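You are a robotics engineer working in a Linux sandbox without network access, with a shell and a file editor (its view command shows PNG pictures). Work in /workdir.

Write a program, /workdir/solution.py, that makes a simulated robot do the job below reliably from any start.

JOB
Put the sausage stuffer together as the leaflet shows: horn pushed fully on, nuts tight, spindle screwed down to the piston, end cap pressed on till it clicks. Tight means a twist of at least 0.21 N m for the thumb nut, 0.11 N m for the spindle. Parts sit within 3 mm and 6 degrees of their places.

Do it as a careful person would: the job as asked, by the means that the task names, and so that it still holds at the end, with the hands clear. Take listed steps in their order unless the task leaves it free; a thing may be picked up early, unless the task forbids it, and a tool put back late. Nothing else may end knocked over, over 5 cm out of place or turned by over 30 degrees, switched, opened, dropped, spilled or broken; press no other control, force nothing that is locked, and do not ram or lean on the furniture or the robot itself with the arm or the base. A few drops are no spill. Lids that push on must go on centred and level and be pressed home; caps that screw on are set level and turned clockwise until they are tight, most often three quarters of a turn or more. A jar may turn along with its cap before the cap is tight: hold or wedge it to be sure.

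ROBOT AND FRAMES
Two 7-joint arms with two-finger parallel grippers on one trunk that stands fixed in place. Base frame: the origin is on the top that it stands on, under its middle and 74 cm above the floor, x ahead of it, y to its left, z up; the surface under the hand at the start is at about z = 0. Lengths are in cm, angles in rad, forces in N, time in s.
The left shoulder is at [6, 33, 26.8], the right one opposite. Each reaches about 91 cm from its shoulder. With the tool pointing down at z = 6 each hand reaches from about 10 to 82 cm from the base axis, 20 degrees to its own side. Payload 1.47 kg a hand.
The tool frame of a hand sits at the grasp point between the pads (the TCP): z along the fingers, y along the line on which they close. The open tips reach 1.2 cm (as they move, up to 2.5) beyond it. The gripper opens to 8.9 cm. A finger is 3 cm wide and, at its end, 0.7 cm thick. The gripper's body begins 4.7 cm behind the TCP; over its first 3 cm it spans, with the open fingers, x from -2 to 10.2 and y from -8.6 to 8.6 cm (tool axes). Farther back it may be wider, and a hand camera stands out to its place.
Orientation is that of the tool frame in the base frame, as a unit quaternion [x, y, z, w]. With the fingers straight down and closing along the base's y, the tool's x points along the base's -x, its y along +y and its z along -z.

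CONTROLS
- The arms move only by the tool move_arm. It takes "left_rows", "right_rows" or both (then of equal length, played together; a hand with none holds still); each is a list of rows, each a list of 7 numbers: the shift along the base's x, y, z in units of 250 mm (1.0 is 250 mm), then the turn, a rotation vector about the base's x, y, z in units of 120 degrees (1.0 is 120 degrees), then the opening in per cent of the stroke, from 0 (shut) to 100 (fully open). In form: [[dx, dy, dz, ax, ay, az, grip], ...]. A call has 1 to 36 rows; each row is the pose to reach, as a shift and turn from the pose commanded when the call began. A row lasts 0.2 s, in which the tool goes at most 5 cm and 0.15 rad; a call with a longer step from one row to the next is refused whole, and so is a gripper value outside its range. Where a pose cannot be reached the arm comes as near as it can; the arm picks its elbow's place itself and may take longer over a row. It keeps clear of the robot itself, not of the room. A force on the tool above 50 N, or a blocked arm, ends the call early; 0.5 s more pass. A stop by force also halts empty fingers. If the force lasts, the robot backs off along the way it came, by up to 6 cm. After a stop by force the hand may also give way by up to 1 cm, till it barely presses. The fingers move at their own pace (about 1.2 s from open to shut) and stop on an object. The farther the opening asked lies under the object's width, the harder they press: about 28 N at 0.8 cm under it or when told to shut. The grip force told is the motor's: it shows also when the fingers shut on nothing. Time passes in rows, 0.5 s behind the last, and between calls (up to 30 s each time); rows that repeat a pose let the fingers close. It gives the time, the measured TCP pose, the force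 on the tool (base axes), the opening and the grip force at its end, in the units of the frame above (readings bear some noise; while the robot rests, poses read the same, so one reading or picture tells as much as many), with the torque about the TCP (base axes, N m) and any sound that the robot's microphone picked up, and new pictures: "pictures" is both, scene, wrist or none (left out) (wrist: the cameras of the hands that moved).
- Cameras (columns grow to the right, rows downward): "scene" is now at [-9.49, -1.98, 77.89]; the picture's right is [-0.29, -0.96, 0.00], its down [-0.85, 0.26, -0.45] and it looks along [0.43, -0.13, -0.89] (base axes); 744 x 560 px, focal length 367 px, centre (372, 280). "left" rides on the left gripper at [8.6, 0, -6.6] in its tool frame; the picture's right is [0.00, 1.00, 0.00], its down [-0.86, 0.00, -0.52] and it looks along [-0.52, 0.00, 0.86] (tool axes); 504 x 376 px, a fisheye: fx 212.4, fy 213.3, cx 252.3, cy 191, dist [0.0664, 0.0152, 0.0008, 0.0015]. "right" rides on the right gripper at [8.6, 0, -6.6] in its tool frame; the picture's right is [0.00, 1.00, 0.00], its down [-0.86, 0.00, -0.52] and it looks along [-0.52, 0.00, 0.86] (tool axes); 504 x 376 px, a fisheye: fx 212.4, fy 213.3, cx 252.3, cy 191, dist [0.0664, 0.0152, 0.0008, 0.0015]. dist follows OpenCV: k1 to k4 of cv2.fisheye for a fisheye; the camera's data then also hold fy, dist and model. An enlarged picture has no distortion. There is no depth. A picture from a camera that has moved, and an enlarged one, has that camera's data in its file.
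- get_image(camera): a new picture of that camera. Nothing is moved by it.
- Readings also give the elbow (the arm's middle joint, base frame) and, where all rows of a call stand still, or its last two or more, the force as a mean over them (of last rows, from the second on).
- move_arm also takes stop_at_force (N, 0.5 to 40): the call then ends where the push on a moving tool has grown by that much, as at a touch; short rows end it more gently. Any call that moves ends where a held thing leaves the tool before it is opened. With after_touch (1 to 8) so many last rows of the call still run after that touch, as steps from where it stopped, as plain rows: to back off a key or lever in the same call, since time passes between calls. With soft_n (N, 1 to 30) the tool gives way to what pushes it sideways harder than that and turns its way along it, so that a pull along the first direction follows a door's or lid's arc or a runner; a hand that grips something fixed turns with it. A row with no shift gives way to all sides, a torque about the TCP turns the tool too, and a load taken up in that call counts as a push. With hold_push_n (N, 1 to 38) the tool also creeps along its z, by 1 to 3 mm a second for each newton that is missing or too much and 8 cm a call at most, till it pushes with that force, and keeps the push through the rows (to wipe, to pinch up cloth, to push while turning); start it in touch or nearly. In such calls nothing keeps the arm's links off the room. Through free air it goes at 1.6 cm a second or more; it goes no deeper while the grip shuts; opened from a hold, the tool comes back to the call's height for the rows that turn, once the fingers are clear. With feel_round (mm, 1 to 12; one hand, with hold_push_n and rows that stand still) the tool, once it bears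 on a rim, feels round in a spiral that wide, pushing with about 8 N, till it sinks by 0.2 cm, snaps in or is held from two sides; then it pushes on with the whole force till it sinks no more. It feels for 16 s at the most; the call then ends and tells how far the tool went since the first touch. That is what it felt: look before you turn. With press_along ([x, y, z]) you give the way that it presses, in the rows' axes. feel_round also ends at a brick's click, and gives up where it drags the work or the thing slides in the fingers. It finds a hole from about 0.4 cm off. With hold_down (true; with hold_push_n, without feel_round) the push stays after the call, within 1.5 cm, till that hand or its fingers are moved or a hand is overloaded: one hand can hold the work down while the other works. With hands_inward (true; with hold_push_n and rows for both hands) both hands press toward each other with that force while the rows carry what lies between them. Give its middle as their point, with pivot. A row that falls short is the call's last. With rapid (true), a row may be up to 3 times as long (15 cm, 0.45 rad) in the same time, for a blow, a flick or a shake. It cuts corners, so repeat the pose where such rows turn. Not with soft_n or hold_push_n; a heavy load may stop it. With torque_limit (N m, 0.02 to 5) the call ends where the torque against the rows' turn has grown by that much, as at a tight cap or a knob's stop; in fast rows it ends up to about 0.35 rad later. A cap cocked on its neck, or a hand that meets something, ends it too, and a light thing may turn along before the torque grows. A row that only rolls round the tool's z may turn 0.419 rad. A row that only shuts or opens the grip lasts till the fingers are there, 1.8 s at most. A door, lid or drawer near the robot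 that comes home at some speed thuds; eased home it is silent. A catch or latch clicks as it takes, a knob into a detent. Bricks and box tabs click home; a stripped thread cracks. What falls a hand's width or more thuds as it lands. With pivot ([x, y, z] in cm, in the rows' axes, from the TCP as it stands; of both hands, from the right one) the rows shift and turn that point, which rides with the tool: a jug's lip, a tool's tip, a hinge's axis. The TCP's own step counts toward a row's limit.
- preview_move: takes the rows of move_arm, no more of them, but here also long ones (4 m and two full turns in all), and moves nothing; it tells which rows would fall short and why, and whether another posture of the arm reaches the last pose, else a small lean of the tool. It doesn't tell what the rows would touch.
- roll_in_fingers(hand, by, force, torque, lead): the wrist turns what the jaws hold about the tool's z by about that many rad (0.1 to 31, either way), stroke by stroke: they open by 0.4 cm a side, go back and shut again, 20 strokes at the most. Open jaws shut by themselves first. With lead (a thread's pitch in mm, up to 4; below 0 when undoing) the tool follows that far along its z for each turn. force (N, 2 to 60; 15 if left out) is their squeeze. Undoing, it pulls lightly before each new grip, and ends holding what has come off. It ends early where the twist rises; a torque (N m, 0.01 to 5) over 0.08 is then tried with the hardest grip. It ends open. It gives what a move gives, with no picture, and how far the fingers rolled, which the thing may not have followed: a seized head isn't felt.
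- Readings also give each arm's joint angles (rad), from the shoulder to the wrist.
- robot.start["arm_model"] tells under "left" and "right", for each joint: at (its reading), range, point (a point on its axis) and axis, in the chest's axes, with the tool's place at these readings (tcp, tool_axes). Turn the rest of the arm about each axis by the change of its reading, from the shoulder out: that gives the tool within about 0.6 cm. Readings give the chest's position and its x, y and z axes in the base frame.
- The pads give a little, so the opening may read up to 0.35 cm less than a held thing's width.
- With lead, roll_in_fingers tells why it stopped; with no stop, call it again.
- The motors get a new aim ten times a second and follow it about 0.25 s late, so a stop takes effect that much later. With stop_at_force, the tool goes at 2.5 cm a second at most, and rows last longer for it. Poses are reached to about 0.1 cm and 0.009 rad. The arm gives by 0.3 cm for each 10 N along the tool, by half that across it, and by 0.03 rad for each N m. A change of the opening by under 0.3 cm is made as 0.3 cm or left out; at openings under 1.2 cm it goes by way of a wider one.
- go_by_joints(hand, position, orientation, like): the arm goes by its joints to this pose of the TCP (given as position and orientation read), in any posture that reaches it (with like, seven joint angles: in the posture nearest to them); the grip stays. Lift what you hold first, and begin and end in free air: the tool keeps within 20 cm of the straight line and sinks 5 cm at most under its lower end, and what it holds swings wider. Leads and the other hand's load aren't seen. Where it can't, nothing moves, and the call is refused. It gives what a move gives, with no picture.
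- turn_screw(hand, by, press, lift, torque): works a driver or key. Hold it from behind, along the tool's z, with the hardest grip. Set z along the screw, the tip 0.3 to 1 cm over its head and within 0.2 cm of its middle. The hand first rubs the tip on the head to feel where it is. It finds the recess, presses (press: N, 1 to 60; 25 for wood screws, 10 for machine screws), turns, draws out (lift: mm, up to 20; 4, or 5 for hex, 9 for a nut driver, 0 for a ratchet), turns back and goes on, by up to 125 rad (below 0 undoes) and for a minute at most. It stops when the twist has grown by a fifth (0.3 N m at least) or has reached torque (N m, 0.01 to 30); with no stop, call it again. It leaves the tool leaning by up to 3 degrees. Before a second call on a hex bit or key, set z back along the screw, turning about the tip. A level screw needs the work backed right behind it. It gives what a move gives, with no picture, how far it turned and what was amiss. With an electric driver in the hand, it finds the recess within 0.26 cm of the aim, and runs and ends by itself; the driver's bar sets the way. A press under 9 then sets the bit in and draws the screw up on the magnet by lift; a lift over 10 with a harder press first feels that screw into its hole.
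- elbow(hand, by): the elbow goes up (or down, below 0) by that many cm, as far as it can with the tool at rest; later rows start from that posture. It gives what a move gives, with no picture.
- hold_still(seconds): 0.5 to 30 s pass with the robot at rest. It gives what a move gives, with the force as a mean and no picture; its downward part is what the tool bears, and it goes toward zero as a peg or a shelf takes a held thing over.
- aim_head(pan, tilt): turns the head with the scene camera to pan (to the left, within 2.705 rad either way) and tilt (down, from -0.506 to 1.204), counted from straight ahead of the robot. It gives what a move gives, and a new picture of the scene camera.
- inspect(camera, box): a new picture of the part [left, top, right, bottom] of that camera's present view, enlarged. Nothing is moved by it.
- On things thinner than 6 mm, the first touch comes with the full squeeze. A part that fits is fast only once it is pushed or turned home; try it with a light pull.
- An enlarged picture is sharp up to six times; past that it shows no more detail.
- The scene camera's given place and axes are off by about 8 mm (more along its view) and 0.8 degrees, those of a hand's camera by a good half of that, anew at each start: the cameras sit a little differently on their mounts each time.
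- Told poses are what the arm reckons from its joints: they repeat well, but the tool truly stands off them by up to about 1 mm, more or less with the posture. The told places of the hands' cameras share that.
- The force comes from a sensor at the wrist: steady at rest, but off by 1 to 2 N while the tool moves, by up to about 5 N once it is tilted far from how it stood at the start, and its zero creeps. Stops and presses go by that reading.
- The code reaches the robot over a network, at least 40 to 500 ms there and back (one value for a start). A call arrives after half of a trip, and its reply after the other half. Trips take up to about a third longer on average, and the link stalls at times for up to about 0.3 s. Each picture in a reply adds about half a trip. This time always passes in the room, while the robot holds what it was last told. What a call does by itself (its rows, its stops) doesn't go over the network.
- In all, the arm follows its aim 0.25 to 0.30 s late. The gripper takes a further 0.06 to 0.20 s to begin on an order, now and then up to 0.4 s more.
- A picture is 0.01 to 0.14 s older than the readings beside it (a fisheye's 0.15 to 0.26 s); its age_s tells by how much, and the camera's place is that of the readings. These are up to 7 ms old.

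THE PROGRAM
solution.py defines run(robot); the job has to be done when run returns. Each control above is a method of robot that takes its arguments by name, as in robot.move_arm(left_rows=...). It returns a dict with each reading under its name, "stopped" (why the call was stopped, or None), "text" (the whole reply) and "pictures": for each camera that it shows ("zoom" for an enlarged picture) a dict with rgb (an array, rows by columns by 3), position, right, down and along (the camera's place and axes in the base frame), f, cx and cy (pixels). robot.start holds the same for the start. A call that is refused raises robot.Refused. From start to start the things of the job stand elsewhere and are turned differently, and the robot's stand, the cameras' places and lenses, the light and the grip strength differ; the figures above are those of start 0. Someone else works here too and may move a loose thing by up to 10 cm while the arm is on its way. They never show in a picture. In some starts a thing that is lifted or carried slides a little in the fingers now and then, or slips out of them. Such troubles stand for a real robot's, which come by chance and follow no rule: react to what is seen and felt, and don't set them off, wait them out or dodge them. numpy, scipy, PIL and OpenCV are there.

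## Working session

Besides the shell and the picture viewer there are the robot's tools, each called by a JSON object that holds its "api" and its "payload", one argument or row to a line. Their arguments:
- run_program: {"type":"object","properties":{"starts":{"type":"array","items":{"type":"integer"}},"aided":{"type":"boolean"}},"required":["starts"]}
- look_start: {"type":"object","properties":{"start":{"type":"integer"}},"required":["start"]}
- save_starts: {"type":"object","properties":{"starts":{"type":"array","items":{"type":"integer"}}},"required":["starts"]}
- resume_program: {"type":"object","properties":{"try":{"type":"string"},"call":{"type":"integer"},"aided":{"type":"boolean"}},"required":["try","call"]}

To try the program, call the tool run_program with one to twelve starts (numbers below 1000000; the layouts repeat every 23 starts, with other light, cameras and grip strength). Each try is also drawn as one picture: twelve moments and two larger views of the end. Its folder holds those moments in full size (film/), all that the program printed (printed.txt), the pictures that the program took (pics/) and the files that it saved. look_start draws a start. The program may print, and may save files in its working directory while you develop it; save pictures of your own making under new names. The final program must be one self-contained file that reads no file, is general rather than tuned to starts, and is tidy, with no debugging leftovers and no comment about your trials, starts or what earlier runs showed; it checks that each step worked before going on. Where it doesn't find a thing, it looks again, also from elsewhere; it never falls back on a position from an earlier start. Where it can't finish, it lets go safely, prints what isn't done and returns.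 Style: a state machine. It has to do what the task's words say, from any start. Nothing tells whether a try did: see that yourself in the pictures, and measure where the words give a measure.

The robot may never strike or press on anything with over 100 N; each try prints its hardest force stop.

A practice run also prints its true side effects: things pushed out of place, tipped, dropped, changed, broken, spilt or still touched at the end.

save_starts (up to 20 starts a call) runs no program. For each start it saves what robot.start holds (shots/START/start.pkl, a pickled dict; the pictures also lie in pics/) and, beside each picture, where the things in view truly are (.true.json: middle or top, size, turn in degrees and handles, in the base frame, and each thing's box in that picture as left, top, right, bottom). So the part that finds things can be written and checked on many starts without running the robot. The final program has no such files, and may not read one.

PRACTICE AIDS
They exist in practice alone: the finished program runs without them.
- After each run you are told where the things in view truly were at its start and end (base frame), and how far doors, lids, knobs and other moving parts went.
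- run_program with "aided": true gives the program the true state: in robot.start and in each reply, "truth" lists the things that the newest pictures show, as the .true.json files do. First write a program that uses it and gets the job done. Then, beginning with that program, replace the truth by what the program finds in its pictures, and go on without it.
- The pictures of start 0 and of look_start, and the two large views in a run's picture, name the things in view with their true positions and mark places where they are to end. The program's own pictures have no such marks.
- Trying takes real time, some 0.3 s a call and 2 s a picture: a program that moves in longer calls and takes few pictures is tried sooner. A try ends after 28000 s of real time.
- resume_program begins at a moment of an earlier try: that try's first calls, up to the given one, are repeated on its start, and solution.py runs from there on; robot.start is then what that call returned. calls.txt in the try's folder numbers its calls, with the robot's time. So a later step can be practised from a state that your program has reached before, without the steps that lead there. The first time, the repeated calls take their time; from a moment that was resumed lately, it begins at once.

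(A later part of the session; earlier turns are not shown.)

View /workdir/pics/s.png

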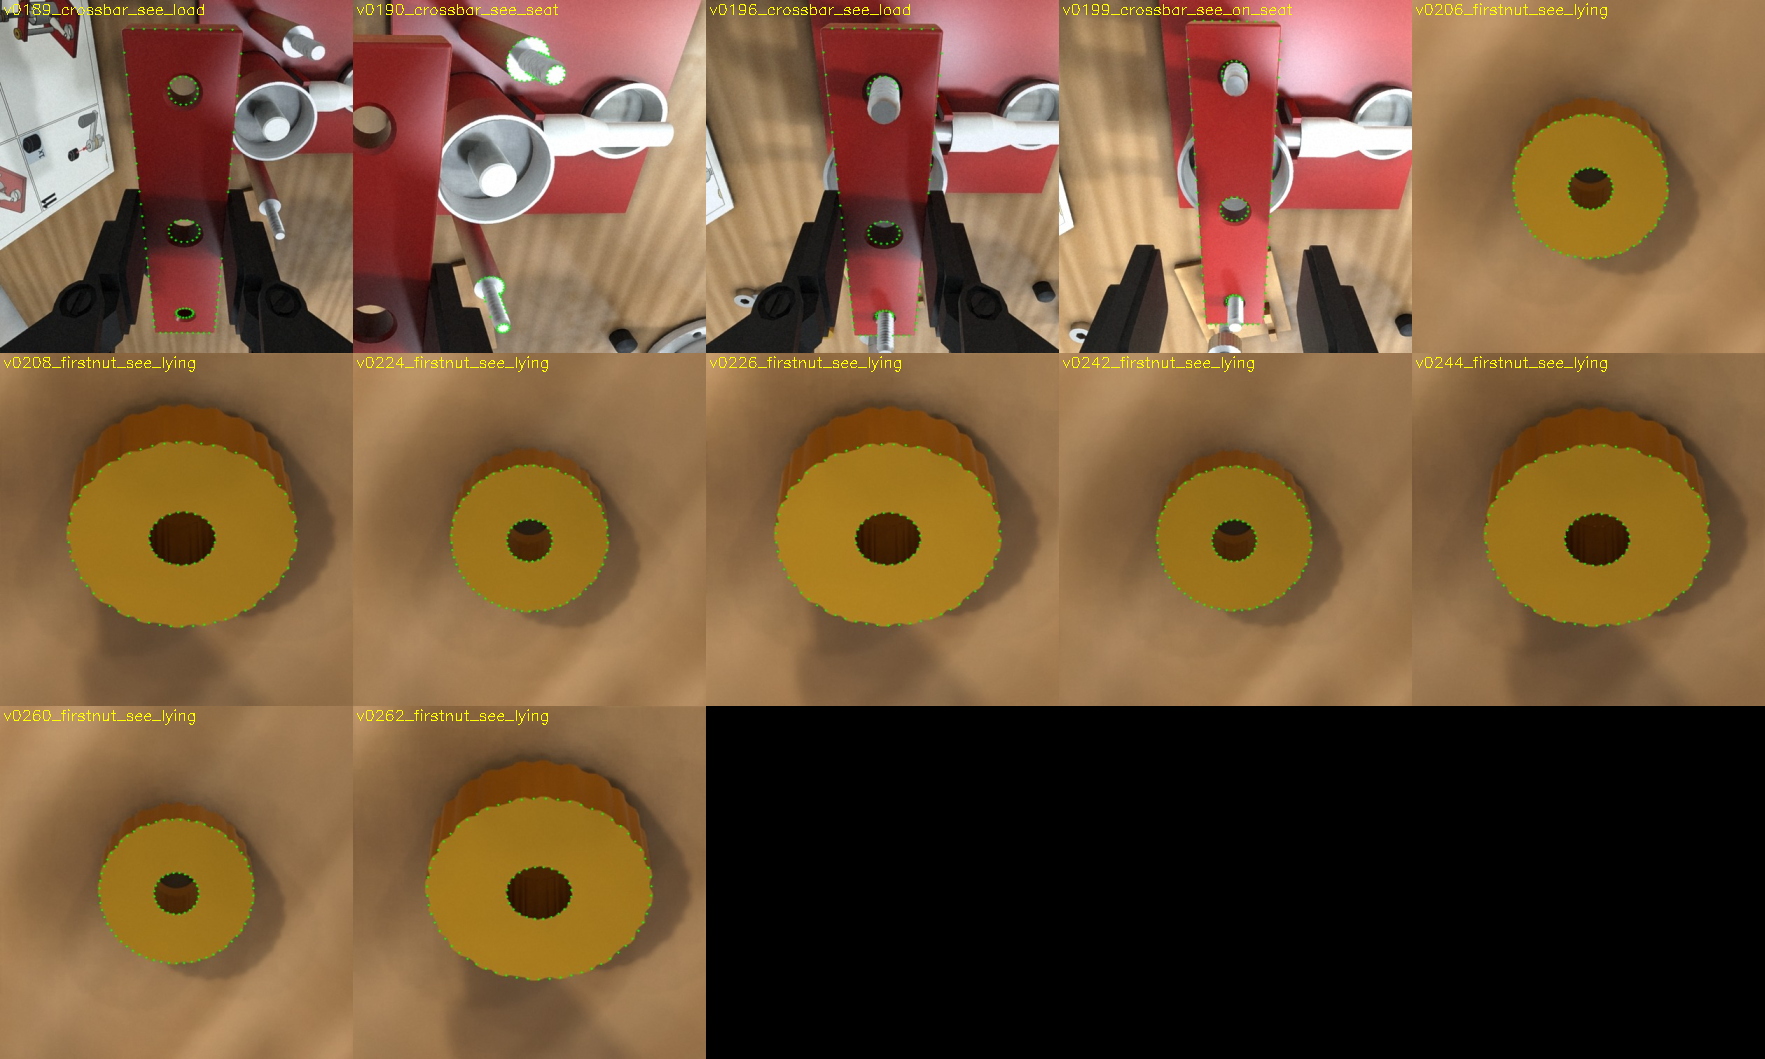

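```bash
cd /workdir; wc -l src/*.py dev/*.py; cat src/a_geometry.py src/b_pictures.py
```

```text
   120 src/a_geometry.py
   243 src/b_pictures.py
   164 src/c_parts.py
   127 src/d_kinematics.py
   280 src/e_arm.py
   109 src/f_scene.py
   467 src/g_job.py
    10 dev/build.py
    16 dev/devlib.py
     5 dev/ed.py
    25 dev/kin_test.py
    21 dev/ld.py
    54 dev/measure.py
    69 dev/mock.py
    13 dev/pk.py
    12 dev/sheet.py
    18 dev/show_axes.py
    14 dev/show_balls.py
     4 dev/t1.py
    13 dev/t2.py
    25 dev/t3.py
    10 dev/t4.py
    15 dev/t5.py
    10 dev/t6.py
     7 dev/truth.py
    92 dev/wrap.py
    12 dev/x1.py
  1955 total
from dataclasses import dataclass, field
from itertools import product

import cv2
import numpy as np
from scipy.sparse.csgraph import dijkstra
from scipy.spatial.transform import Rotation

PI = np.pi
UP = np.array([0.0, 0.0, 1.0])
HANDS = ("left", "right")


# ------------------------------------------------------------------ geometry

def vec(*values):
    return np.array(values, float)


def unit(v):
    return v / np.maximum(np.linalg.norm(v, axis=-1, keepdims=True), 1e-12)


def wrap(angle, period=2 * PI):
    return (angle + period / 2) % period - period / 2


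def turn(rotvec):
    return Rotation.from_rotvec(rotvec).as_matrix()


def turn_of(matrix):
    return Rotation.from_matrix(matrix).as_rotvec()


def heading(angle):
    return vec(np.cos(angle), np.sin(angle), 0)


def level_grid(xs, ys, z=0.0):
    return np.stack(np.broadcast_arrays(xs[:, None], ys[None], z), -1).astype(float)


class Pose:
    """A place and an attitude; `a @ b` is pose or points b, given in a's frame."""

    def __init__(self, p=(0, 0, 0), R=None):
        self.p = np.array(p, float)
        self.R = np.eye(3) if R is None else R

    @classmethod
    def flat(cls, x, y, z=0.0, yaw=0.0):
        return cls((x, y, z), turn(yaw * UP))

    def __matmul__(self, other):
        if isinstance(other, Pose):
            return Pose(self.p + self.R @ other.p, self.R @ other.R)
        return np.asarray(other, float) @ self.R.T + self.p

    def inverse(self):
        return Pose(-self.R.T @ self.p, self.R.T)

    def shifted(self, shift):
        return Pose(self.p + shift, self.R)

    def nudged(self, step):
        """Shifted by step[:3] and turned by step[3:], both in its own axes."""
        return self @ Pose(step[:3], turn(step[3:]))

    @property
    def yaw(self):
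        return np.arctan2(self.R[1, 0] - self.R[0, 1], self.R[0, 0] + self.R[1, 1])

    @property
    def tilt(self):
        return np.arccos(np.clip(self.R[2, 2], -1, 1))


def tool_down(p, yaw, lean=0.0):
    """Fingers down, camera looking toward `yaw`; `lean` swings the fingers that way."""
    return Pose(p, turn(yaw * UP) @ turn(vec(0, -lean, 0)) @ np.diag([-1.0, 1.0, -1.0]))


def tool_yaw(tool):
    return np.arctan2(-tool.R[0, 1], tool.R[1, 1])


class Solids:
    """Upright boxes and cylinders, each in a pose, that tell their distance to points."""

    def __init__(self, items):
        self.items = list(items)
        self.centre = np.array([pose.p for pose, _, _ in self.items]).reshape(-1, 3)
        self.axes = np.array([pose.R for pose, _, _ in self.items]).reshape(-1, 3, 3)
        self.half = np.array([half for _, half, _ in self.items], float).reshape(-1, 3)
        self.radius = np.array([radius for _, _, radius in self.items], float)

    def distance(self, points):
        best = np.full(points.shape[:-1], 99.0)
        for centre, axes, half, radius in zip(self.centre, self.axes, self.half, self.radius):
            q = np.abs((points - centre) @ axes) - half
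            x, y, z = q[..., 0], q[..., 1], q[..., 2]
            side = np.hypot(np.maximum(x, 0), np.maximum(y, 0)) + np.minimum(np.maximum(x, y), 0) - radius
            gap = np.hypot(np.maximum(side, 0), np.maximum(z, 0)) + np.minimum(np.maximum(side, z), 0)
            best = np.minimum(best, gap)
        return best


def box(x, y, z):
    """A solid spanning these (low, high) ranges."""
    spans = np.array([x, y, z], float)
    return Pose(spans.mean(1)), (spans[:, 1] - spans[:, 0]) / 2, 0.0


def drum(radius, z0, z1, x=0.0, y=0.0):
    return Pose((x, y, (z0 + z1) / 2)), vec(0, 0, (z1 - z0) / 2), radius


def placed(pose, solids):
    return [(pose @ own, half, radius) for own, half, radius in solids]


# ------------------------------------------------------------------ pictures

class Picture:
    """An undistorted picture and its camera; `mount` corrects the camera's told pose."""

    def __init__(self, data, mount=np.zeros(6)):
        self.rgb = np.asarray(data["rgb"], np.float32)
        axes = np.array([data["right"], data["down"], data["along"]], float).T
        self.told = Pose(data["position"], turn(turn_of(axes)))
        self.camera = self.told.nudged(mount)
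        self.f = data["f"]
        self.centre = vec(data["cx"], data["cy"]) - 0.5
        self.size = vec(self.rgb.shape[1], self.rgb.shape[0])
        self.smooth = cv2.GaussianBlur(self.rgb, (0, 0), 0.8)
        self.faint = 5.0

    def project(self, points, camera=None):
        camera = camera or self.camera
        local = (points - camera.p) @ camera.R
        return self.centre + self.f * local[..., :2] / np.maximum(local[..., 2:], 1e-3)

    def inside(self, pixels, margin=2):
        return np.all((pixels >= margin) & (pixels < self.size - 1 - margin), -1)

    def on_level(self, pixels, z):
        rays = np.concatenate([(pixels - self.centre) / self.f, np.ones_like(pixels[..., :1])], -1) @ self.camera.R.T
        return self.camera.p + rays * ((z - self.camera.p[2]) / rays[..., 2:])

    def scale(self, point):
        """Pixels to the centimetre at a point."""
        return self.f / ((point - self.camera.p) @ self.camera.R[:, 2])


def sample(image, pixels):
    flat = np.asarray(pixels, np.float32).reshape(-1, 2)
    rows = -(-len(flat) // 1024)
    grid = np.resize(flat, (rows, 1024, 2))
    values = cv2.remap(image, grid, None, cv2.INTER_LINEAR, borderMode=cv2.BORDER_REPLICATE)
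    return values.reshape((-1,) + image.shape[2:])[:len(flat)].reshape(pixels.shape[:-1] + image.shape[2:])


def lens_pixels(lens, local):
    """Pixels of points (in camera axes) in a camera's own, unenlarged view."""
    out = np.maximum(np.hypot(local[:, 0], local[:, 1]), 1e-9)
    angle = np.arctan2(out, local[:, 2])
    if lens.get("model") == "fisheye":
        radius = angle * (1 + sum(k * angle ** (2 * i + 2) for i, k in enumerate(lens["dist"])))
    else:
        radius = np.tan(np.minimum(angle, 1.5))
    return vec(lens["cx"], lens["cy"]) + vec(lens["f"], lens.get("fy", lens["f"])) * local[:, :2] * (radius / out)[:, None]


# ------------------------------------------------------- outlines and fitting

def circle(radius, z, x=0.0, y=0.0, count=40):
    angle = (np.arange(count) + 0.5) * 2 * PI / count
    out = np.stack([np.cos(angle), np.sin(angle), 0 * angle], 1)
    return vec(x, y, z) + radius * out, np.cross(UP, out)


def line(a, b, count=12):
    a, b = np.array(a, float), np.array(b, float)
    share = (np.arange(count)[:, None] + 1) / (count + 1)
    return a + share * (b - a), np.tile(unit(b - a), (count, 1))


def polygon(corners, z, count=12):
    corners = [(*corner, z) for corner in corners]
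    sides = [line(a, b, count) for a, b in zip(corners, corners[1:] + corners[:1])]
    return np.concatenate([p for p, _ in sides]), np.concatenate([t for _, t in sides])


def moved(pose, edge):
    return pose @ edge[0], edge[1] @ pose.R.T


class Flank:
    """The two sides of a cone frustum as they show from an eye; the cone stands on the z axis of `pose`."""

    def __init__(self, r0, z0, r1, z1, pose=Pose(), count=8):
        self.r0, self.z0, self.r1, self.z1, self.pose, self.count = r0, z0, r1, z1, pose, count

    def edge(self, eye):
        eye = self.pose.inverse() @ eye
        radius_at_eye = self.r0 + (self.r1 - self.r0) * (eye[2] - self.z0) / (self.z1 - self.z0)
        spread = np.arccos(np.clip(radius_at_eye / max(np.hypot(*eye[:2]), 1e-6), -1, 1))
        outs = [heading(np.arctan2(eye[1], eye[0]) + side * spread) for side in (-1, 1)]
        sides = [line(out * self.r0 + self.z0 * UP, out * self.r1 + self.z1 * UP, self.count) for out in outs]
        return moved(self.pose, [np.concatenate(both) for both in zip(*sides)])


class Shape:
    """A rigid thing: the edges that show in pictures and the solids that fill it."""

    def __init__(self, edges, solids):
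        self.edges, self.solids = edges, solids

    def outline(self, eye):
        edges = [edge.edge(eye) if isinstance(edge, Flank) else edge for edge in self.edges]
        return np.concatenate([p for p, _ in edges]), np.concatenate([t for _, t in edges])

    def bounds(self, margin=0.0):
        """Corners of the box round its edges."""
        points = self.outline(vec(30, 20, 50))[0]
        low, high = points.min(0) - margin, points.max(0) + margin
        return np.array([(x, y, z) for x in (low[0], high[0]) for y in (low[1], high[1]) for z in (low[2], high[2])])


class Group(Shape):
    """Shapes in their poses, as one rigid thing; only edges within `radius` of its origin count."""

    def __init__(self, members, radius=np.inf):
        super().__init__([], [solid for shape, pose in members for solid in placed(pose, shape.solids)])
        self.members, self.radius = members, radius

    def outline(self, eye):
        edges = [moved(pose, shape.outline(pose.inverse() @ eye)) for shape, pose in self.members]
        points, tangents = (np.concatenate(both) for both in zip(*edges))
        near = np.linalg.norm(points, axis=1) < self.radius
        return points[near], tangents[near]


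RAY_STEPS = np.r_[0.12, 0.25, 0.45, np.arange(0.7, 6, 0.35), np.arange(6, 24, 0.6)]


def hidden(points, eye, solids):
    """Which points lie behind a solid, as seen from the eye."""
    to_eye = eye - points
    steps = np.minimum(RAY_STEPS, np.linalg.norm(to_eye, axis=1)[:, None] - 1.0)
    return Solids(solids).distance(points[:, None] + steps[..., None] * unit(to_eye)[:, None]).min(1) < -0.03


def visible_outline(picture, shape, pose, screens=(), camera=None):
    """Points and tangents (in the shape's frame) of the edges that a picture should show."""
    camera = camera or picture.camera
    points, tangents = shape.outline(pose.inverse() @ camera.p)
    world = pose @ points
    shown = picture.inside(picture.project(world, camera), 4)
    shown &= ~hidden(world, camera.p, placed(pose, shape.solids) + list(screens))
    return points[shown], tangents[shown]


def across(picture, pose, points, tangents, camera=None):
    """Pixels of edge points and the unit directions across the edges there."""
    pixels = picture.project(pose @ points, camera)
    along = unit(picture.project(pose @ (points + 0.01 * tangents), camera) - pixels)
    return pixels, along[:, ::-1] * vec(-1, 1)


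def find_edges(picture, pixels, normals, reach):
    """Offsets along the normals to the clearest step of colour within reach, and how clear it is (0 to 1)."""
    offsets = np.arange(-reach - 1.5, reach + 1.6, 0.5)
    along = normals[:, ::-1] * vec(1, -1)
    grid = (pixels[:, None, None] + offsets[:, None, None] * normals[:, None, None]
            + np.linspace(-3, 3, 5)[:, None] * along[:, None, None])
    profile = sample(picture.smooth, grid).mean(2)
    slope = np.linalg.norm(profile[:, 4:] - profile[:, :-4], axis=-1) / 2
    offsets = offsets[3:-3]
    before, here, after = slope[:, :-2], slope[:, 1:-1], slope[:, 2:]
    peaks = np.where((here >= before) & (here > after), np.sqrt(here) * np.exp(-0.5 * (offsets / reach) ** 2), 0)
    rows, best = np.arange(len(pixels)), peaks.argmax(1)
    before, here, after = before[rows, best], here[rows, best], after[rows, best]
    shift = 0.25 * (before - after) / np.minimum(before - 2 * here + after, -1e-6)
    clarity = here ** 2 / (here ** 2 + picture.faint ** 2) * (peaks[rows, best] > 0)
    return offsets[best] + np.clip(shift, -0.5, 0.5), clarity


def adjust(shape, pictures, unpack, spread, reaches, screens):
    """Robust least squares of an outline on the pictures' edges. `unpack` turns the unknowns, which are
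    expected within `spread` of zero, into the shape's pose and the cameras. Gives them and the support."""
    spread = np.array(spread, float)
    free = np.flatnonzero(spread)
    x, support = np.zeros(len(spread)), 0.0
    for reach in reaches:
        pose, cameras = unpack(x)
        marks, clarity = [], []
        for picture, camera in zip(pictures, cameras):
            points, tangents = visible_outline(picture, shape, pose, screens, camera)
            if len(points) < 6:
                return x, 0.0
            pixels, normals = across(picture, pose, points, tangents, camera)
            offsets, clear = find_edges(picture, pixels, normals, reach)
            marks.append((points, pixels + offsets[:, None] * normals, normals))
            clarity.append(clear)
        clarity = np.concatenate(clarity)

        def misses(values):
            at, eyes = unpack(values)
            return np.concatenate([np.sum((picture.project(at @ points, eye) - edges) * normals, 1)
                                   for picture, eye, (points, edges, normals) in zip(pictures, eyes, marks)])

        miss = misses(x)
        J = np.stack([(misses(x + 1e-4 * np.eye(len(x))[i]) - miss) / 1e-4 for i in free], 1)
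        step = np.zeros(len(free))
        for width in (0.8, 0.6, 0.45, 0.35, 0.3, 0.3):
            weight = clarity / (1 + ((miss + J @ step) / (width * reach)) ** 2) ** 2
            step = -np.linalg.solve(J.T @ (weight[:, None] * J) + np.diag(spread[free] ** -2),
                                    J.T @ (weight * miss) + x[free] / spread[free] ** 2)
        x[free] += step
        support = np.mean(clarity * (np.abs(miss + J @ step) < 1.2))
    return x, support


def fit(shape, pose, pictures, spread, screens=(), reaches=(7, 5, 3, 2.5)):
    """The pose near the given one that lays a shape on the pictures' edges, and the share of it that they bear out."""
    cameras = [picture.camera for picture in pictures]
    x, support = adjust(shape, pictures, lambda x: (pose.nudged(x), cameras), spread, reaches, screens)
    return pose.nudged(x), support


def edge_field(picture, blur):
    """For each pixel, the doubled direction of its colour step, with a length from 0 (none) to 1 (clear)."""
    image = cv2.GaussianBlur(picture.rgb, (0, 0), blur)
    dx, dy = (cv2.Sobel(image, cv2.CV_32F, *order, scale=blur / 8) for order in ((1, 0), (0, 1)))
    steps = np.dstack([(dx * dx - dy * dy).sum(2), 2 * (dx * dy).sum(2)])
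    return steps / (np.linalg.norm(steps, axis=2, keepdims=True) + picture.faint ** 2)


LEVEL = np.eye(3)[:2]


def search(picture, shape, poses, radius, screens=(), axes=LEVEL):
    """The best match of a shape within `radius` (along the given axes) of any of these poses, and its score."""
    scale = picture.scale(poses[0].p)
    step = max(2.5 / scale, radius / 28)
    steps = edge_field(picture, max(1.0, 0.45 * step * scale))
    ticks = np.arange(-int(radius / step), int(radius / step) + 1) * step
    shifts = np.array(list(product(ticks, repeat=len(axes)))) @ axes
    shifts = shifts[np.linalg.norm(shifts, axis=1) <= radius + 1e-6]
    best = poses[0], 0.0
    for pose in poses:
        points, tangents = visible_outline(picture, shape, pose, screens)
        if len(points) < 6:
            continue
        normals = across(picture, pose, points, tangents)[1]
        wanted = np.stack([normals[:, 0] ** 2 - normals[:, 1] ** 2, 2 * normals[:, 0] * normals[:, 1]], 1)
        pixels = picture.project((pose @ points) + shifts[:, None])
        scores = np.mean(np.sum(sample(steps, pixels) * wanted, 2) * picture.inside(pixels), 1)
        if scores.max() > best[1]:
            best = pose.shifted(shifts[scores.argmax()]), scores.max()
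    return best
```

```bash
cd /workdir; cat src/c_parts.py src/d_kinematics.py
```

```text
# --------------------------------------------------------------------- parts
# Each part's frame lies on its axis at its underside; the horn's lies in its middle, with y toward its socket.

def rectangle(half_x, half_y):
    return [(-half_x, -half_y), (half_x, -half_y), (half_x, half_y), (-half_x, half_y)]


def hexagon(radius):
    return [tuple(radius * heading(k * PI / 3)[:2]) for k in range(6)]


def lying(z):
    """A frame at this height whose z runs along -y."""
    return Pose((0, 0, z), turn(vec(PI / 2, 0, 0)))


PLATE_TOP, SHOULDER, STUD_TOP = 1.8, 13.0, 15.8
POST_X, AXIS_Y, DISH_Y = 5.8, 4.5, -6.3
SPOUT_Z, SPOUT_END = 4.2, 6.42
POSTS = [Pose((x, AXIS_Y, 0)) for x in (-POST_X, POST_X)]

BASE = Shape(
    [polygon(rectangle(7.97, 9.465), PLATE_TOP, 20), circle(3.205, PLATE_TOP, 0, AXIS_Y),
     circle(2.51, PLATE_TOP, 0, DISH_Y)]
    + [edge for post in POSTS for edge in (moved(post, circle(0.8, SHOULDER, count=24)),
                                           moved(post, circle(0.29, STUD_TOP, count=12)),
                                           Flank(0.4, SHOULDER + 0.3, 0.4, 15.2, post, 6))],
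    [box((-8, 8), (-9.5, 9.5), (0, PLATE_TOP)), box((1, 1.7), (0.5, 1.1), (0, 6)), box((-1.7, -1), (0.5, 1.1), (0, 6))]
    + [solid for post in POSTS for solid in placed(post, [drum(0.8, 0, SHOULDER), drum(0.4, 0, 15.4),
                                                          drum(0.29, 0, STUD_TOP)])])
DISH = Shape([circle(2.6, 2.2), circle(2.3, 2.2), Flank(2.3, 0.1, 2.3, 0.7, count=3)],
             [drum(2.3, 0, 2.2), drum(2.6, 2.0, 2.2)])
BARREL = Shape([circle(3.0, 10), circle(2.82, 10), circle(2.7, 9.85), Flank(3.0, 1, 3.0, 9),
                Flank(0.8, 3.3, 0.8, 6.1, lying(SPOUT_Z), 12)]
               + [moved(lying(SPOUT_Z), circle(radius, out, count=20))
                  for radius, out in ((0.54, SPOUT_END), (0.65, SPOUT_END), (0.8, 6.2))],
               [drum(3.0, 0, 9.8)] + placed(lying(SPOUT_Z), [drum(0.8, 0, 6.2), drum(0.62, 0, SPOUT_END)]))
HORN = Shape([Flank(1.3, -4.1, 1.3, -1.6, lying(0)), Flank(1.3, -1.6, 0.775, 0.1, lying(0), 6),
              Flank(0.775, 0.1, 0.775, 4.1, lying(0), 12), moved(lying(0), circle(1.3, -4.1, count=24)),
              moved(lying(0), circle(0.775, 4.1, count=20))],
             placed(lying(0), [drum(1.29, -4.1, -1.6), drum(1.0, -1.6, -0.7), drum(0.765, -4.1, 4.1)]))
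PISTON = Shape([circle(2.64, 1.2), circle(0.8, 4.2, count=16), circle(0.9, 4.1, count=24), Flank(0.9, 1.6, 0.9, 4.0)],
               [drum(2.64, 0, 1.2), drum(0.9, 0, 4.1), drum(0.8, 0, 4.2)])
CROSSBAR = Shape([line((-7.5, y, 1.2), (7.5, y, 1.2), 24) for y in (-1.59, 1.59)]
                 + [line((x, -1.59, 1.2), (x, 1.59, 1.2), 10) for x in (-7.5, 7.5)]
                 + [circle(0.62, 1.1, count=16)] + [circle(0.43, 1.1, x, count=16) for x in (-POST_X, POST_X)],
                 [box((-7.5, 7.5), (-1.6, 1.6), (0, 1.1))])
NUT = Shape([circle(1.48, 1.4, count=61), circle(0.427, 1.4, count=24)], [drum(1.48, 0, 1.4)])
SPINDLE = Shape([circle(1.38, 8.8, count=61), Flank(0.4, 10.7, 0.4, 11.4, count=5), circle(0.3, 11.6, count=16),
                 Flank(0.6, 8.9, 0.6, 9.5, count=4), Flank(0.58, 0.2, 0.58, 7.4, count=14), circle(0.58, 0.12)],
                [drum(1.38, 7.6, 8.8), drum(0.58, 0.1, 9.6), drum(0.48, 0.1, 10.6), drum(0.39, 0.1, 11.5)])
HEX = Shape([line((*corner, 9.6), (*corner, 10.5), 10) for corner in hexagon(0.57)] + [polygon(hexagon(0.57), 9.6, 5)],
            [drum(0.47, 9.0, 10.6), drum(0.39, 9.0, 11.5)])
RING = Shape([circle(1.3, 0.8), circle(0.643, 0.8, count=24)], [drum(1.3, 0, 0.8)])
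KNOB = Pose((6.4, 0, 0))
CRANK = Shape([circle(1.3, 1.0), polygon(hexagon(0.61), 1.0, 4), Flank(0.93, 0.8, 1.14, 3.8, KNOB),
               moved(KNOB, circle(0.8, 4.4, count=16)), moved(KNOB, circle(1.15, 4.0, count=24))]
              + [line((1.3, y, 0.65), (5.3, y, 0.65)) for y in (-0.69, 0.69)],
              [drum(1.3, 0, 1.0), box((0, 7.5), (-0.69, 0.69), (0, 0.65))]
              + placed(KNOB, [drum(0.93, 0, 4.1), drum(1.08, 3, 4.0)]))
CAP = Shape([Flank(1.1, 0.1, 1.1, 1.3, count=5), circle(1.1, 1.4), circle(1.1, 0.0)], [drum(1.1, 0, 1.5)])

HORN_ON_REST, SPINDLE_ON_REST = Pose((-3.0, 0, 2.67)), Pose((3.5, 0, 0.8))
REST = Shape([polygon(rectangle(6, 5), 0.8, 12), moved(Pose((3.5, 0, 0)), polygon(rectangle(1.8, 1.8), 3.2, 6))],
             [box((-6, 6), (-5, 5), (0, 0.8)), box((1.7, 5.3), (-1.8, 1.8), (0, 3.2))]
             + [box(x, y, (0, 2.5)) for x, y in (((-5.15, -4.4), (2.45, 3.25)), ((-1.6, -0.85), (2.45, 3.25)),
                                                 ((-5.15, -3.85), (-3.45, -2.65)), ((-2.15, -0.85), (-3.45, -2.65)))])
LEAFLET_FACE = Pose((0, -1.98, 13.25), turn(vec(PI / 3, 0, 0)))
LEAFLET = Shape([moved(LEAFLET_FACE, polygon(rectangle(21, 15.3), 0, 30))],
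                placed(LEAFLET_FACE, [box((-21, 21), (-15.3, 15.3), (-7, 0))]) + [box((-21, 21), (3, 9.7), (0, 15))])
TABLE_HALF = 39.0, 60.0

SHAPES = {"base": BASE, "dish": DISH, "barrel": BARREL, "horn": HORN, "piston": PISTON, "crossbar": CROSSBAR,
          "first nut": NUT, "second nut": NUT, "spindle": SPINDLE, "ring": RING, "crank": CRANK, "cap": CAP,
          "rest": REST, "leaflet": LEAFLET}


# --------------------------------------------------------------------- steps

STROKE = 8.88


def finger_reach(opening):
    """How far the finger tips stand beyond the TCP; they swing on 5.5 cm links."""
    return np.sqrt(5.5 ** 2 - (opening / 2 - 0.89) ** 2) - 3.0


def spins(count):
    return [Pose.flat(0, 0, 0, 2 * PI * k / count) for k in range(count)]


LEANS = (-0.2, 0.2, -0.35, 0.35, -0.5, 0.5)


@dataclass
class Step:
    """How one part goes on. Distances "short" of the seat are counted along `back`, in the part's frame."""
    name: str
    partners: tuple           # what it goes on; the seat is given in the frame of the first
    seat: tuple
    entry: float              # this far short it first meets its partner
    standoff: float           # from this far short the hand looks at both
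    width: float              # where it is gripped: its width, the height of the finger tips, and the place along y
    tip: float
    along: float = 0.0
    alike: list = field(default_factory=lambda: spins(12))    # turns that leave it the same
    yaws: tuple = (0.0,)      # directions from which it can be gripped, besides those turns
    leans: tuple = (0.0,)     # leans of the hand with which it can be put on
    ends: tuple = (0.0,)      # places along x where it can be picked up
    back: tuple = (0, 0, 1)
    aside: float = 0.0        # how far along y it is held aside for the look at its partner
    shut: float = 0.0
    slack: float = 1.4        # how much the fingers open to let it go
    play: float = 0.0         # how far it can shift sideways in its seat
    push: float = 10.0        # the force with which it slides on
    press: float = 0.0        # and the force that drives it home, if it is a push fit
    pitch: float = 0.0        # of its thread, which takes it down the last `travel` cm
    travel: float = 0.0
    torque: float = 0.0
    lies: Pose = Pose()       # how it lies on the table, if it can
    braced: bool = False      # whether the other hand has to hold the barrel meanwhile

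    @property
    def shape(self):
        return SHAPES[self.name]

    def grasps(self, direct):
        """Tool poses in the part's frame: those that can put it on, or else all that can pick it up.
        A leaning hand takes it nearer to the pads' lower corner."""
        grasps = []
        for lean, end, yaw in product(*((self.leans, (0,)) if direct else ((0,) + LEANS, self.ends)), self.yaws):
            tips = tool_down((end, self.along, self.tip + 0.7 * abs(np.sin(lean))), yaw, lean)
            grasps += [alike @ tips @ Pose((-0.8 * np.sign(lean), 0, -finger_reach(self.width))) for alike in self.alike]
        return grasps


NUT_STEP = dict(partners=("base", "crossbar"), entry=1.6, standoff=5.6, width=3.0, tip=0.3,
                pitch=0.125, travel=0.8, torque=0.33)
STEPS = [
    Step("dish", ("base",), (0, DISH_Y, 1.0), entry=0.9, standoff=12, width=5.2, tip=1.1, shut=4.6, play=0.25, push=5),
    Step("barrel", ("base",), (0, AXIS_Y, 1.0), entry=5.2, standoff=12, width=6.0, tip=8.0, alike=spins(1),
         yaws=np.arange(24) * PI / 12, play=0.25, push=8),
    Step("horn", ("barrel",), (0, -8.2, SPOUT_Z), entry=2.3, standoff=6.6, width=2.56, tip=-0.7, along=0.7,
         alike=[Pose(R=turn(vec(0, roll, 0))) for roll in (0, -0.35, 0.35, -0.6, 0.6)], yaws=(PI / 2,),
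         leans=(0, -0.2, 0.2, -0.35, 0.35), back=(0, -1, 0), play=0.25, press=36, braced=True,
         lies=Pose((0, 0, 1.15), turn(vec(0.092, 0, 0)))),
    Step("piston", ("barrel",), (0, 0, 6.8), entry=3.2, standoff=8.5, width=1.8, tip=2.9, slack=0.8),
    Step("crossbar", ("base",), (0, AXIS_Y, SHOULDER), entry=2.8, standoff=6.8, width=3.2, tip=0.2, alike=spins(2),
         ends=(0, -3, 3, -5.5, 5.5), aside=6.0, push=12),
    Step("first nut", seat=(POST_X, AXIS_Y, 14.2), **NUT_STEP),
    Step("second nut", seat=(-POST_X, AXIS_Y, 14.2), **NUT_STEP),
    Step("spindle", ("crossbar",), (0, 0, -0.8), entry=2.0, standoff=5.0, width=2.8, tip=7.3, alike=spins(6),
         yaws=(0, PI / 6), leans=(0,) + LEANS, pitch=0.175, travel=1.0, torque=0.22, lies=None),
    Step("ring", ("spindle",), (0, 0, 8.8), entry=2.8, standoff=6.8, width=2.6, tip=0.2),
    Step("crank", ("spindle", "ring"), (0, 0, 9.6), entry=2.0, standoff=6.0, width=2.32, tip=0.2, alike=spins(1),
         yaws=(0, PI)),
    Step("cap", ("spindle", "crank"), (0, 0, 10.6), entry=1.0, standoff=5.0, width=2.2, tip=0.3, press=36),
]

# Closed fingers on the rear half of the barrel's rim, in the barrel's frame.
BRACES = [tool_down(2.6 * heading(side) + 10.1 * UP, side + skew + PI * (lean > 0), lean) @ Pose((0, 0, -finger_reach(0)))
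          for side in np.radians(np.arange(15, 166, 25)) for skew in (0, -0.6, 0.6) for lean in (0.25, 0.5, 0.75, -0.3, -0.6)]


# ---------------------------------------------------------------- kinematics

def gripper_balls(opening):
    """Spheres (x, y, z, radius) in the tool frame that fill out the gripper."""
    tip, half = finger_reach(opening), opening / 2
    balls = []
    for side in (-1, 1):
        for x in (-1.15, 0, 1.15):
            balls.append((x, side * (half + 0.35), tip - 0.38, 0.38))
        for x in (-0.9, 0.9):
            balls += [(x, side * (half + 0.65), tip - up, 0.68) for up in (1.5, 2.5, 3.5)]
        balls += [(0, side * (half + 1.4), tip - 4.4, 1.3), (0, side * (half + 2.8), tip - 5.5, 1.0),
                  (0, side * (half + 4.0), tip - 6.5, 1.0), (0, side * (half + 3.4), tip - 7.8, 1.0),
                  (0, side * 3.2, -6.8, 2.2), (0, side * 2.3, -9.5, 3.1), (-4.3, side * 0.9, -9.0, 1.4)]
        balls += [(8.6, side * 1.0, z, 1.7) for z in (-6.4, -8.2)]
    balls += [(0, 0, -6.8, 2.2), (-4.0, 0, -11.0, 2.0), (5.5, 0, -10.8, 1.4), (0, 0, -13.0, 4.4)]
    return np.array(balls, float)


def lowest(tool, balls):
    return np.min((tool @ balls[:, :3])[:, 2] - balls[:, 3])


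def gripper_screens(opening):
    """The fingers and the palm in the tool frame, as they hide things from the hand's camera."""
    tip, half = finger_reach(opening), opening / 2
    return [box((-2.2, 2.2), (-4.2, 4.2), (-12, -4.4))] + [
        box((-1.6, 1.6), sorted((side * half, side * (half + thick))), (tip - 9, tip - back))
        for side in (-1, 1) for thick, back in ((0.9, -0.1), (1.5, 0.8), (4.5, 3.8))]


class Chain:
    """One arm's joints and a coarse model of its links. Postures come in rows of seven angles."""

    def __init__(self, model, chest, side):
        self.side = side
        self.zero = np.array(model["at"])
        self.low, self.high = np.array(model["range"]).T
        self.points = np.array(model["point"]) + chest
        self.axes = unit(np.array(model["axis"]))
        self.tcp = np.array(model["tcp"]) + chest
        self.tool = turn(turn_of(np.array(model["tool_axes"]).T))
        self.foot = self.points[0] * vec(1, 1, 0)

    def forward(self, q):
        """Joint points, joint axes, TCP and tool axes."""
        R = np.tile(np.eye(3), (len(q), 1, 1))
        t = np.zeros((len(q), 3))
        points, axes = [], []
        for i, (point, axis) in enumerate(zip(self.points, self.axes)):
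            points.append(R @ point + t)
            axes.append(R @ axis)
            R = R @ turn((q[:, i] - self.zero[i])[:, None] * axis)
            t = points[-1] - R @ point
        return np.stack(points, 1), np.stack(axes, 1), R @ self.tcp + t, R @ self.tool

    def pose(self, q):
        _, _, p, R = self.forward(q[None])
        return Pose(p[0], R[0])

    def solve(self, q, p, R, rounds=14):
        """Postures near q, with the same elbow swivel (joint 3), at these tool poses; and which of them exist."""
        q = np.array(q, float)
        free = [0, 1, 3, 4, 5, 6]
        for _ in range(rounds):
            points, axes, at, has = self.forward(q)
            error = np.concatenate([(p - at) / 30, turn_of(R @ has.transpose(0, 2, 1))], 1)
            J = np.concatenate([np.cross(axes, at[:, None] - points) / 30, axes], 2)[:, free]
            step = np.linalg.solve(J @ J.transpose(0, 2, 1) + 1e-4 * np.eye(6), J @ error[..., None])[..., 0]
            q[:, free] += step / np.maximum(1, np.abs(step).max(1, keepdims=True) / 0.5)
        return q, np.abs(error).max(1) < 2e-3

    def postures(self, p, R, swivel):
        """Elbow-up postures at tool poses, each with its elbow swivel; and which of them exist."""
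        wrist = p - 25 * R[:, :, 2] - self.foot
        azimuth = self.side * np.arctan2(wrist[:, 1], wrist[:, 0])
        seeds = np.tile(vec(0, -0.2, 0, 2.2, 0, 1.0, 0), (len(p), 1))
        seeds[:, 0], seeds[:, 2] = azimuth - 0.8 * swivel, swivel
        seeds[:, 6] = azimuth - self.side * np.arctan2(-R[:, 0, 1], R[:, 1, 1]) + PI
        q, found = self.solve(seeds, p, R)
        q[:, 6] = wrap(q[:, 6])
        return q, found

    def slack(self, q):
        """How far each posture is from its nearest joint stop."""
        return np.minimum(q - self.low, self.high - q).min(-1)

    def balls(self, q, in_tool):
        """Spheres of the trunk end, of the elbow and forearm, and of the hand: centres and radii of each group."""
        points, axes, p, R = self.forward(q)
        shoulder, upper, elbow, wrist, flange = (points[:, i] for i in (1, 2, 3, 4, 6))
        up, back = unit(upper - shoulder), -R[:, :, 2]
        fore = axes[:, 4] * np.sign(np.sum(axes[:, 4] * (wrist - elbow), 1))[:, None]
        hinge, bend, twist = (self.side * axes[:, i] for i in (1, 3, 5))
        corner = wrist - 34.2 * fore
        near = [(shoulder - drop * UP, r) for drop, r in ((26, 6.3), (21, 5.0), (16, 4.9), (11, 4.9), (6, 4.9))]
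        near += [(shoulder + out * hinge + rise * up, 4.9)
                 for out, rise in ((-1.5, 0), (4, 0), (9, 0), (9, 5.5), (9, 11), (4, 11.5), (-1, 12))]
        middle = [(shoulder + 18 * up, 4.8), (upper - 4 * up, 4.8), (wrist - 6 * fore - 5 * twist, 3.6)]
        middle += [(joint + out * bend, 4.4) for joint in (elbow, corner) for out in (1.5, -3.5, -8.3)]
        middle += [(wrist - behind * fore, 4.3) for behind in (28, 22, 17, 12)]
        hand = [(wrist - 5 * twist, 4.0), (wrist, 4.2), (flange + 10 * back, 4.4), (flange + 4 * back, 4.2)]
        groups = [(np.stack([c for c, _ in group], 1), np.array([r for _, r in group]))
                  for group in (near, middle, hand)]
        carried = p[:, None] + in_tool[:, :3] @ R.transpose(0, 2, 1)
        groups[2] = np.concatenate([groups[2][0], carried], 1), np.r_[groups[2][1], in_tool[:, 3]]
        return groups


def gap_between(a, b):
    """Least gap between two groups of spheres, for each posture."""
    squares = (a[0] ** 2).sum(2)[:, :, None] + (b[0] ** 2).sum(2)[:, None] - 2 * a[0] @ b[0].transpose(0, 2, 1)
    return (np.sqrt(np.maximum(squares, 0)) - a[1][:, None] - b[1]).min((1, 2))


def joined(groups):
    return np.concatenate([c for c, _ in groups], 1), np.concatenate([r for _, r in groups])


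def screened(eye, points, spheres):
    """For each posture, which points lie behind its spheres as seen from the eye."""
    centres, radii = spheres[0] - eye, spheres[1]
    along = centres @ unit(points - eye).T
    aside = (centres ** 2).sum(2)[..., None] - along ** 2
    return ((aside < radii[:, None] ** 2) & (along > 0) & (along < np.linalg.norm(points - eye, axis=1))).any(1)
```

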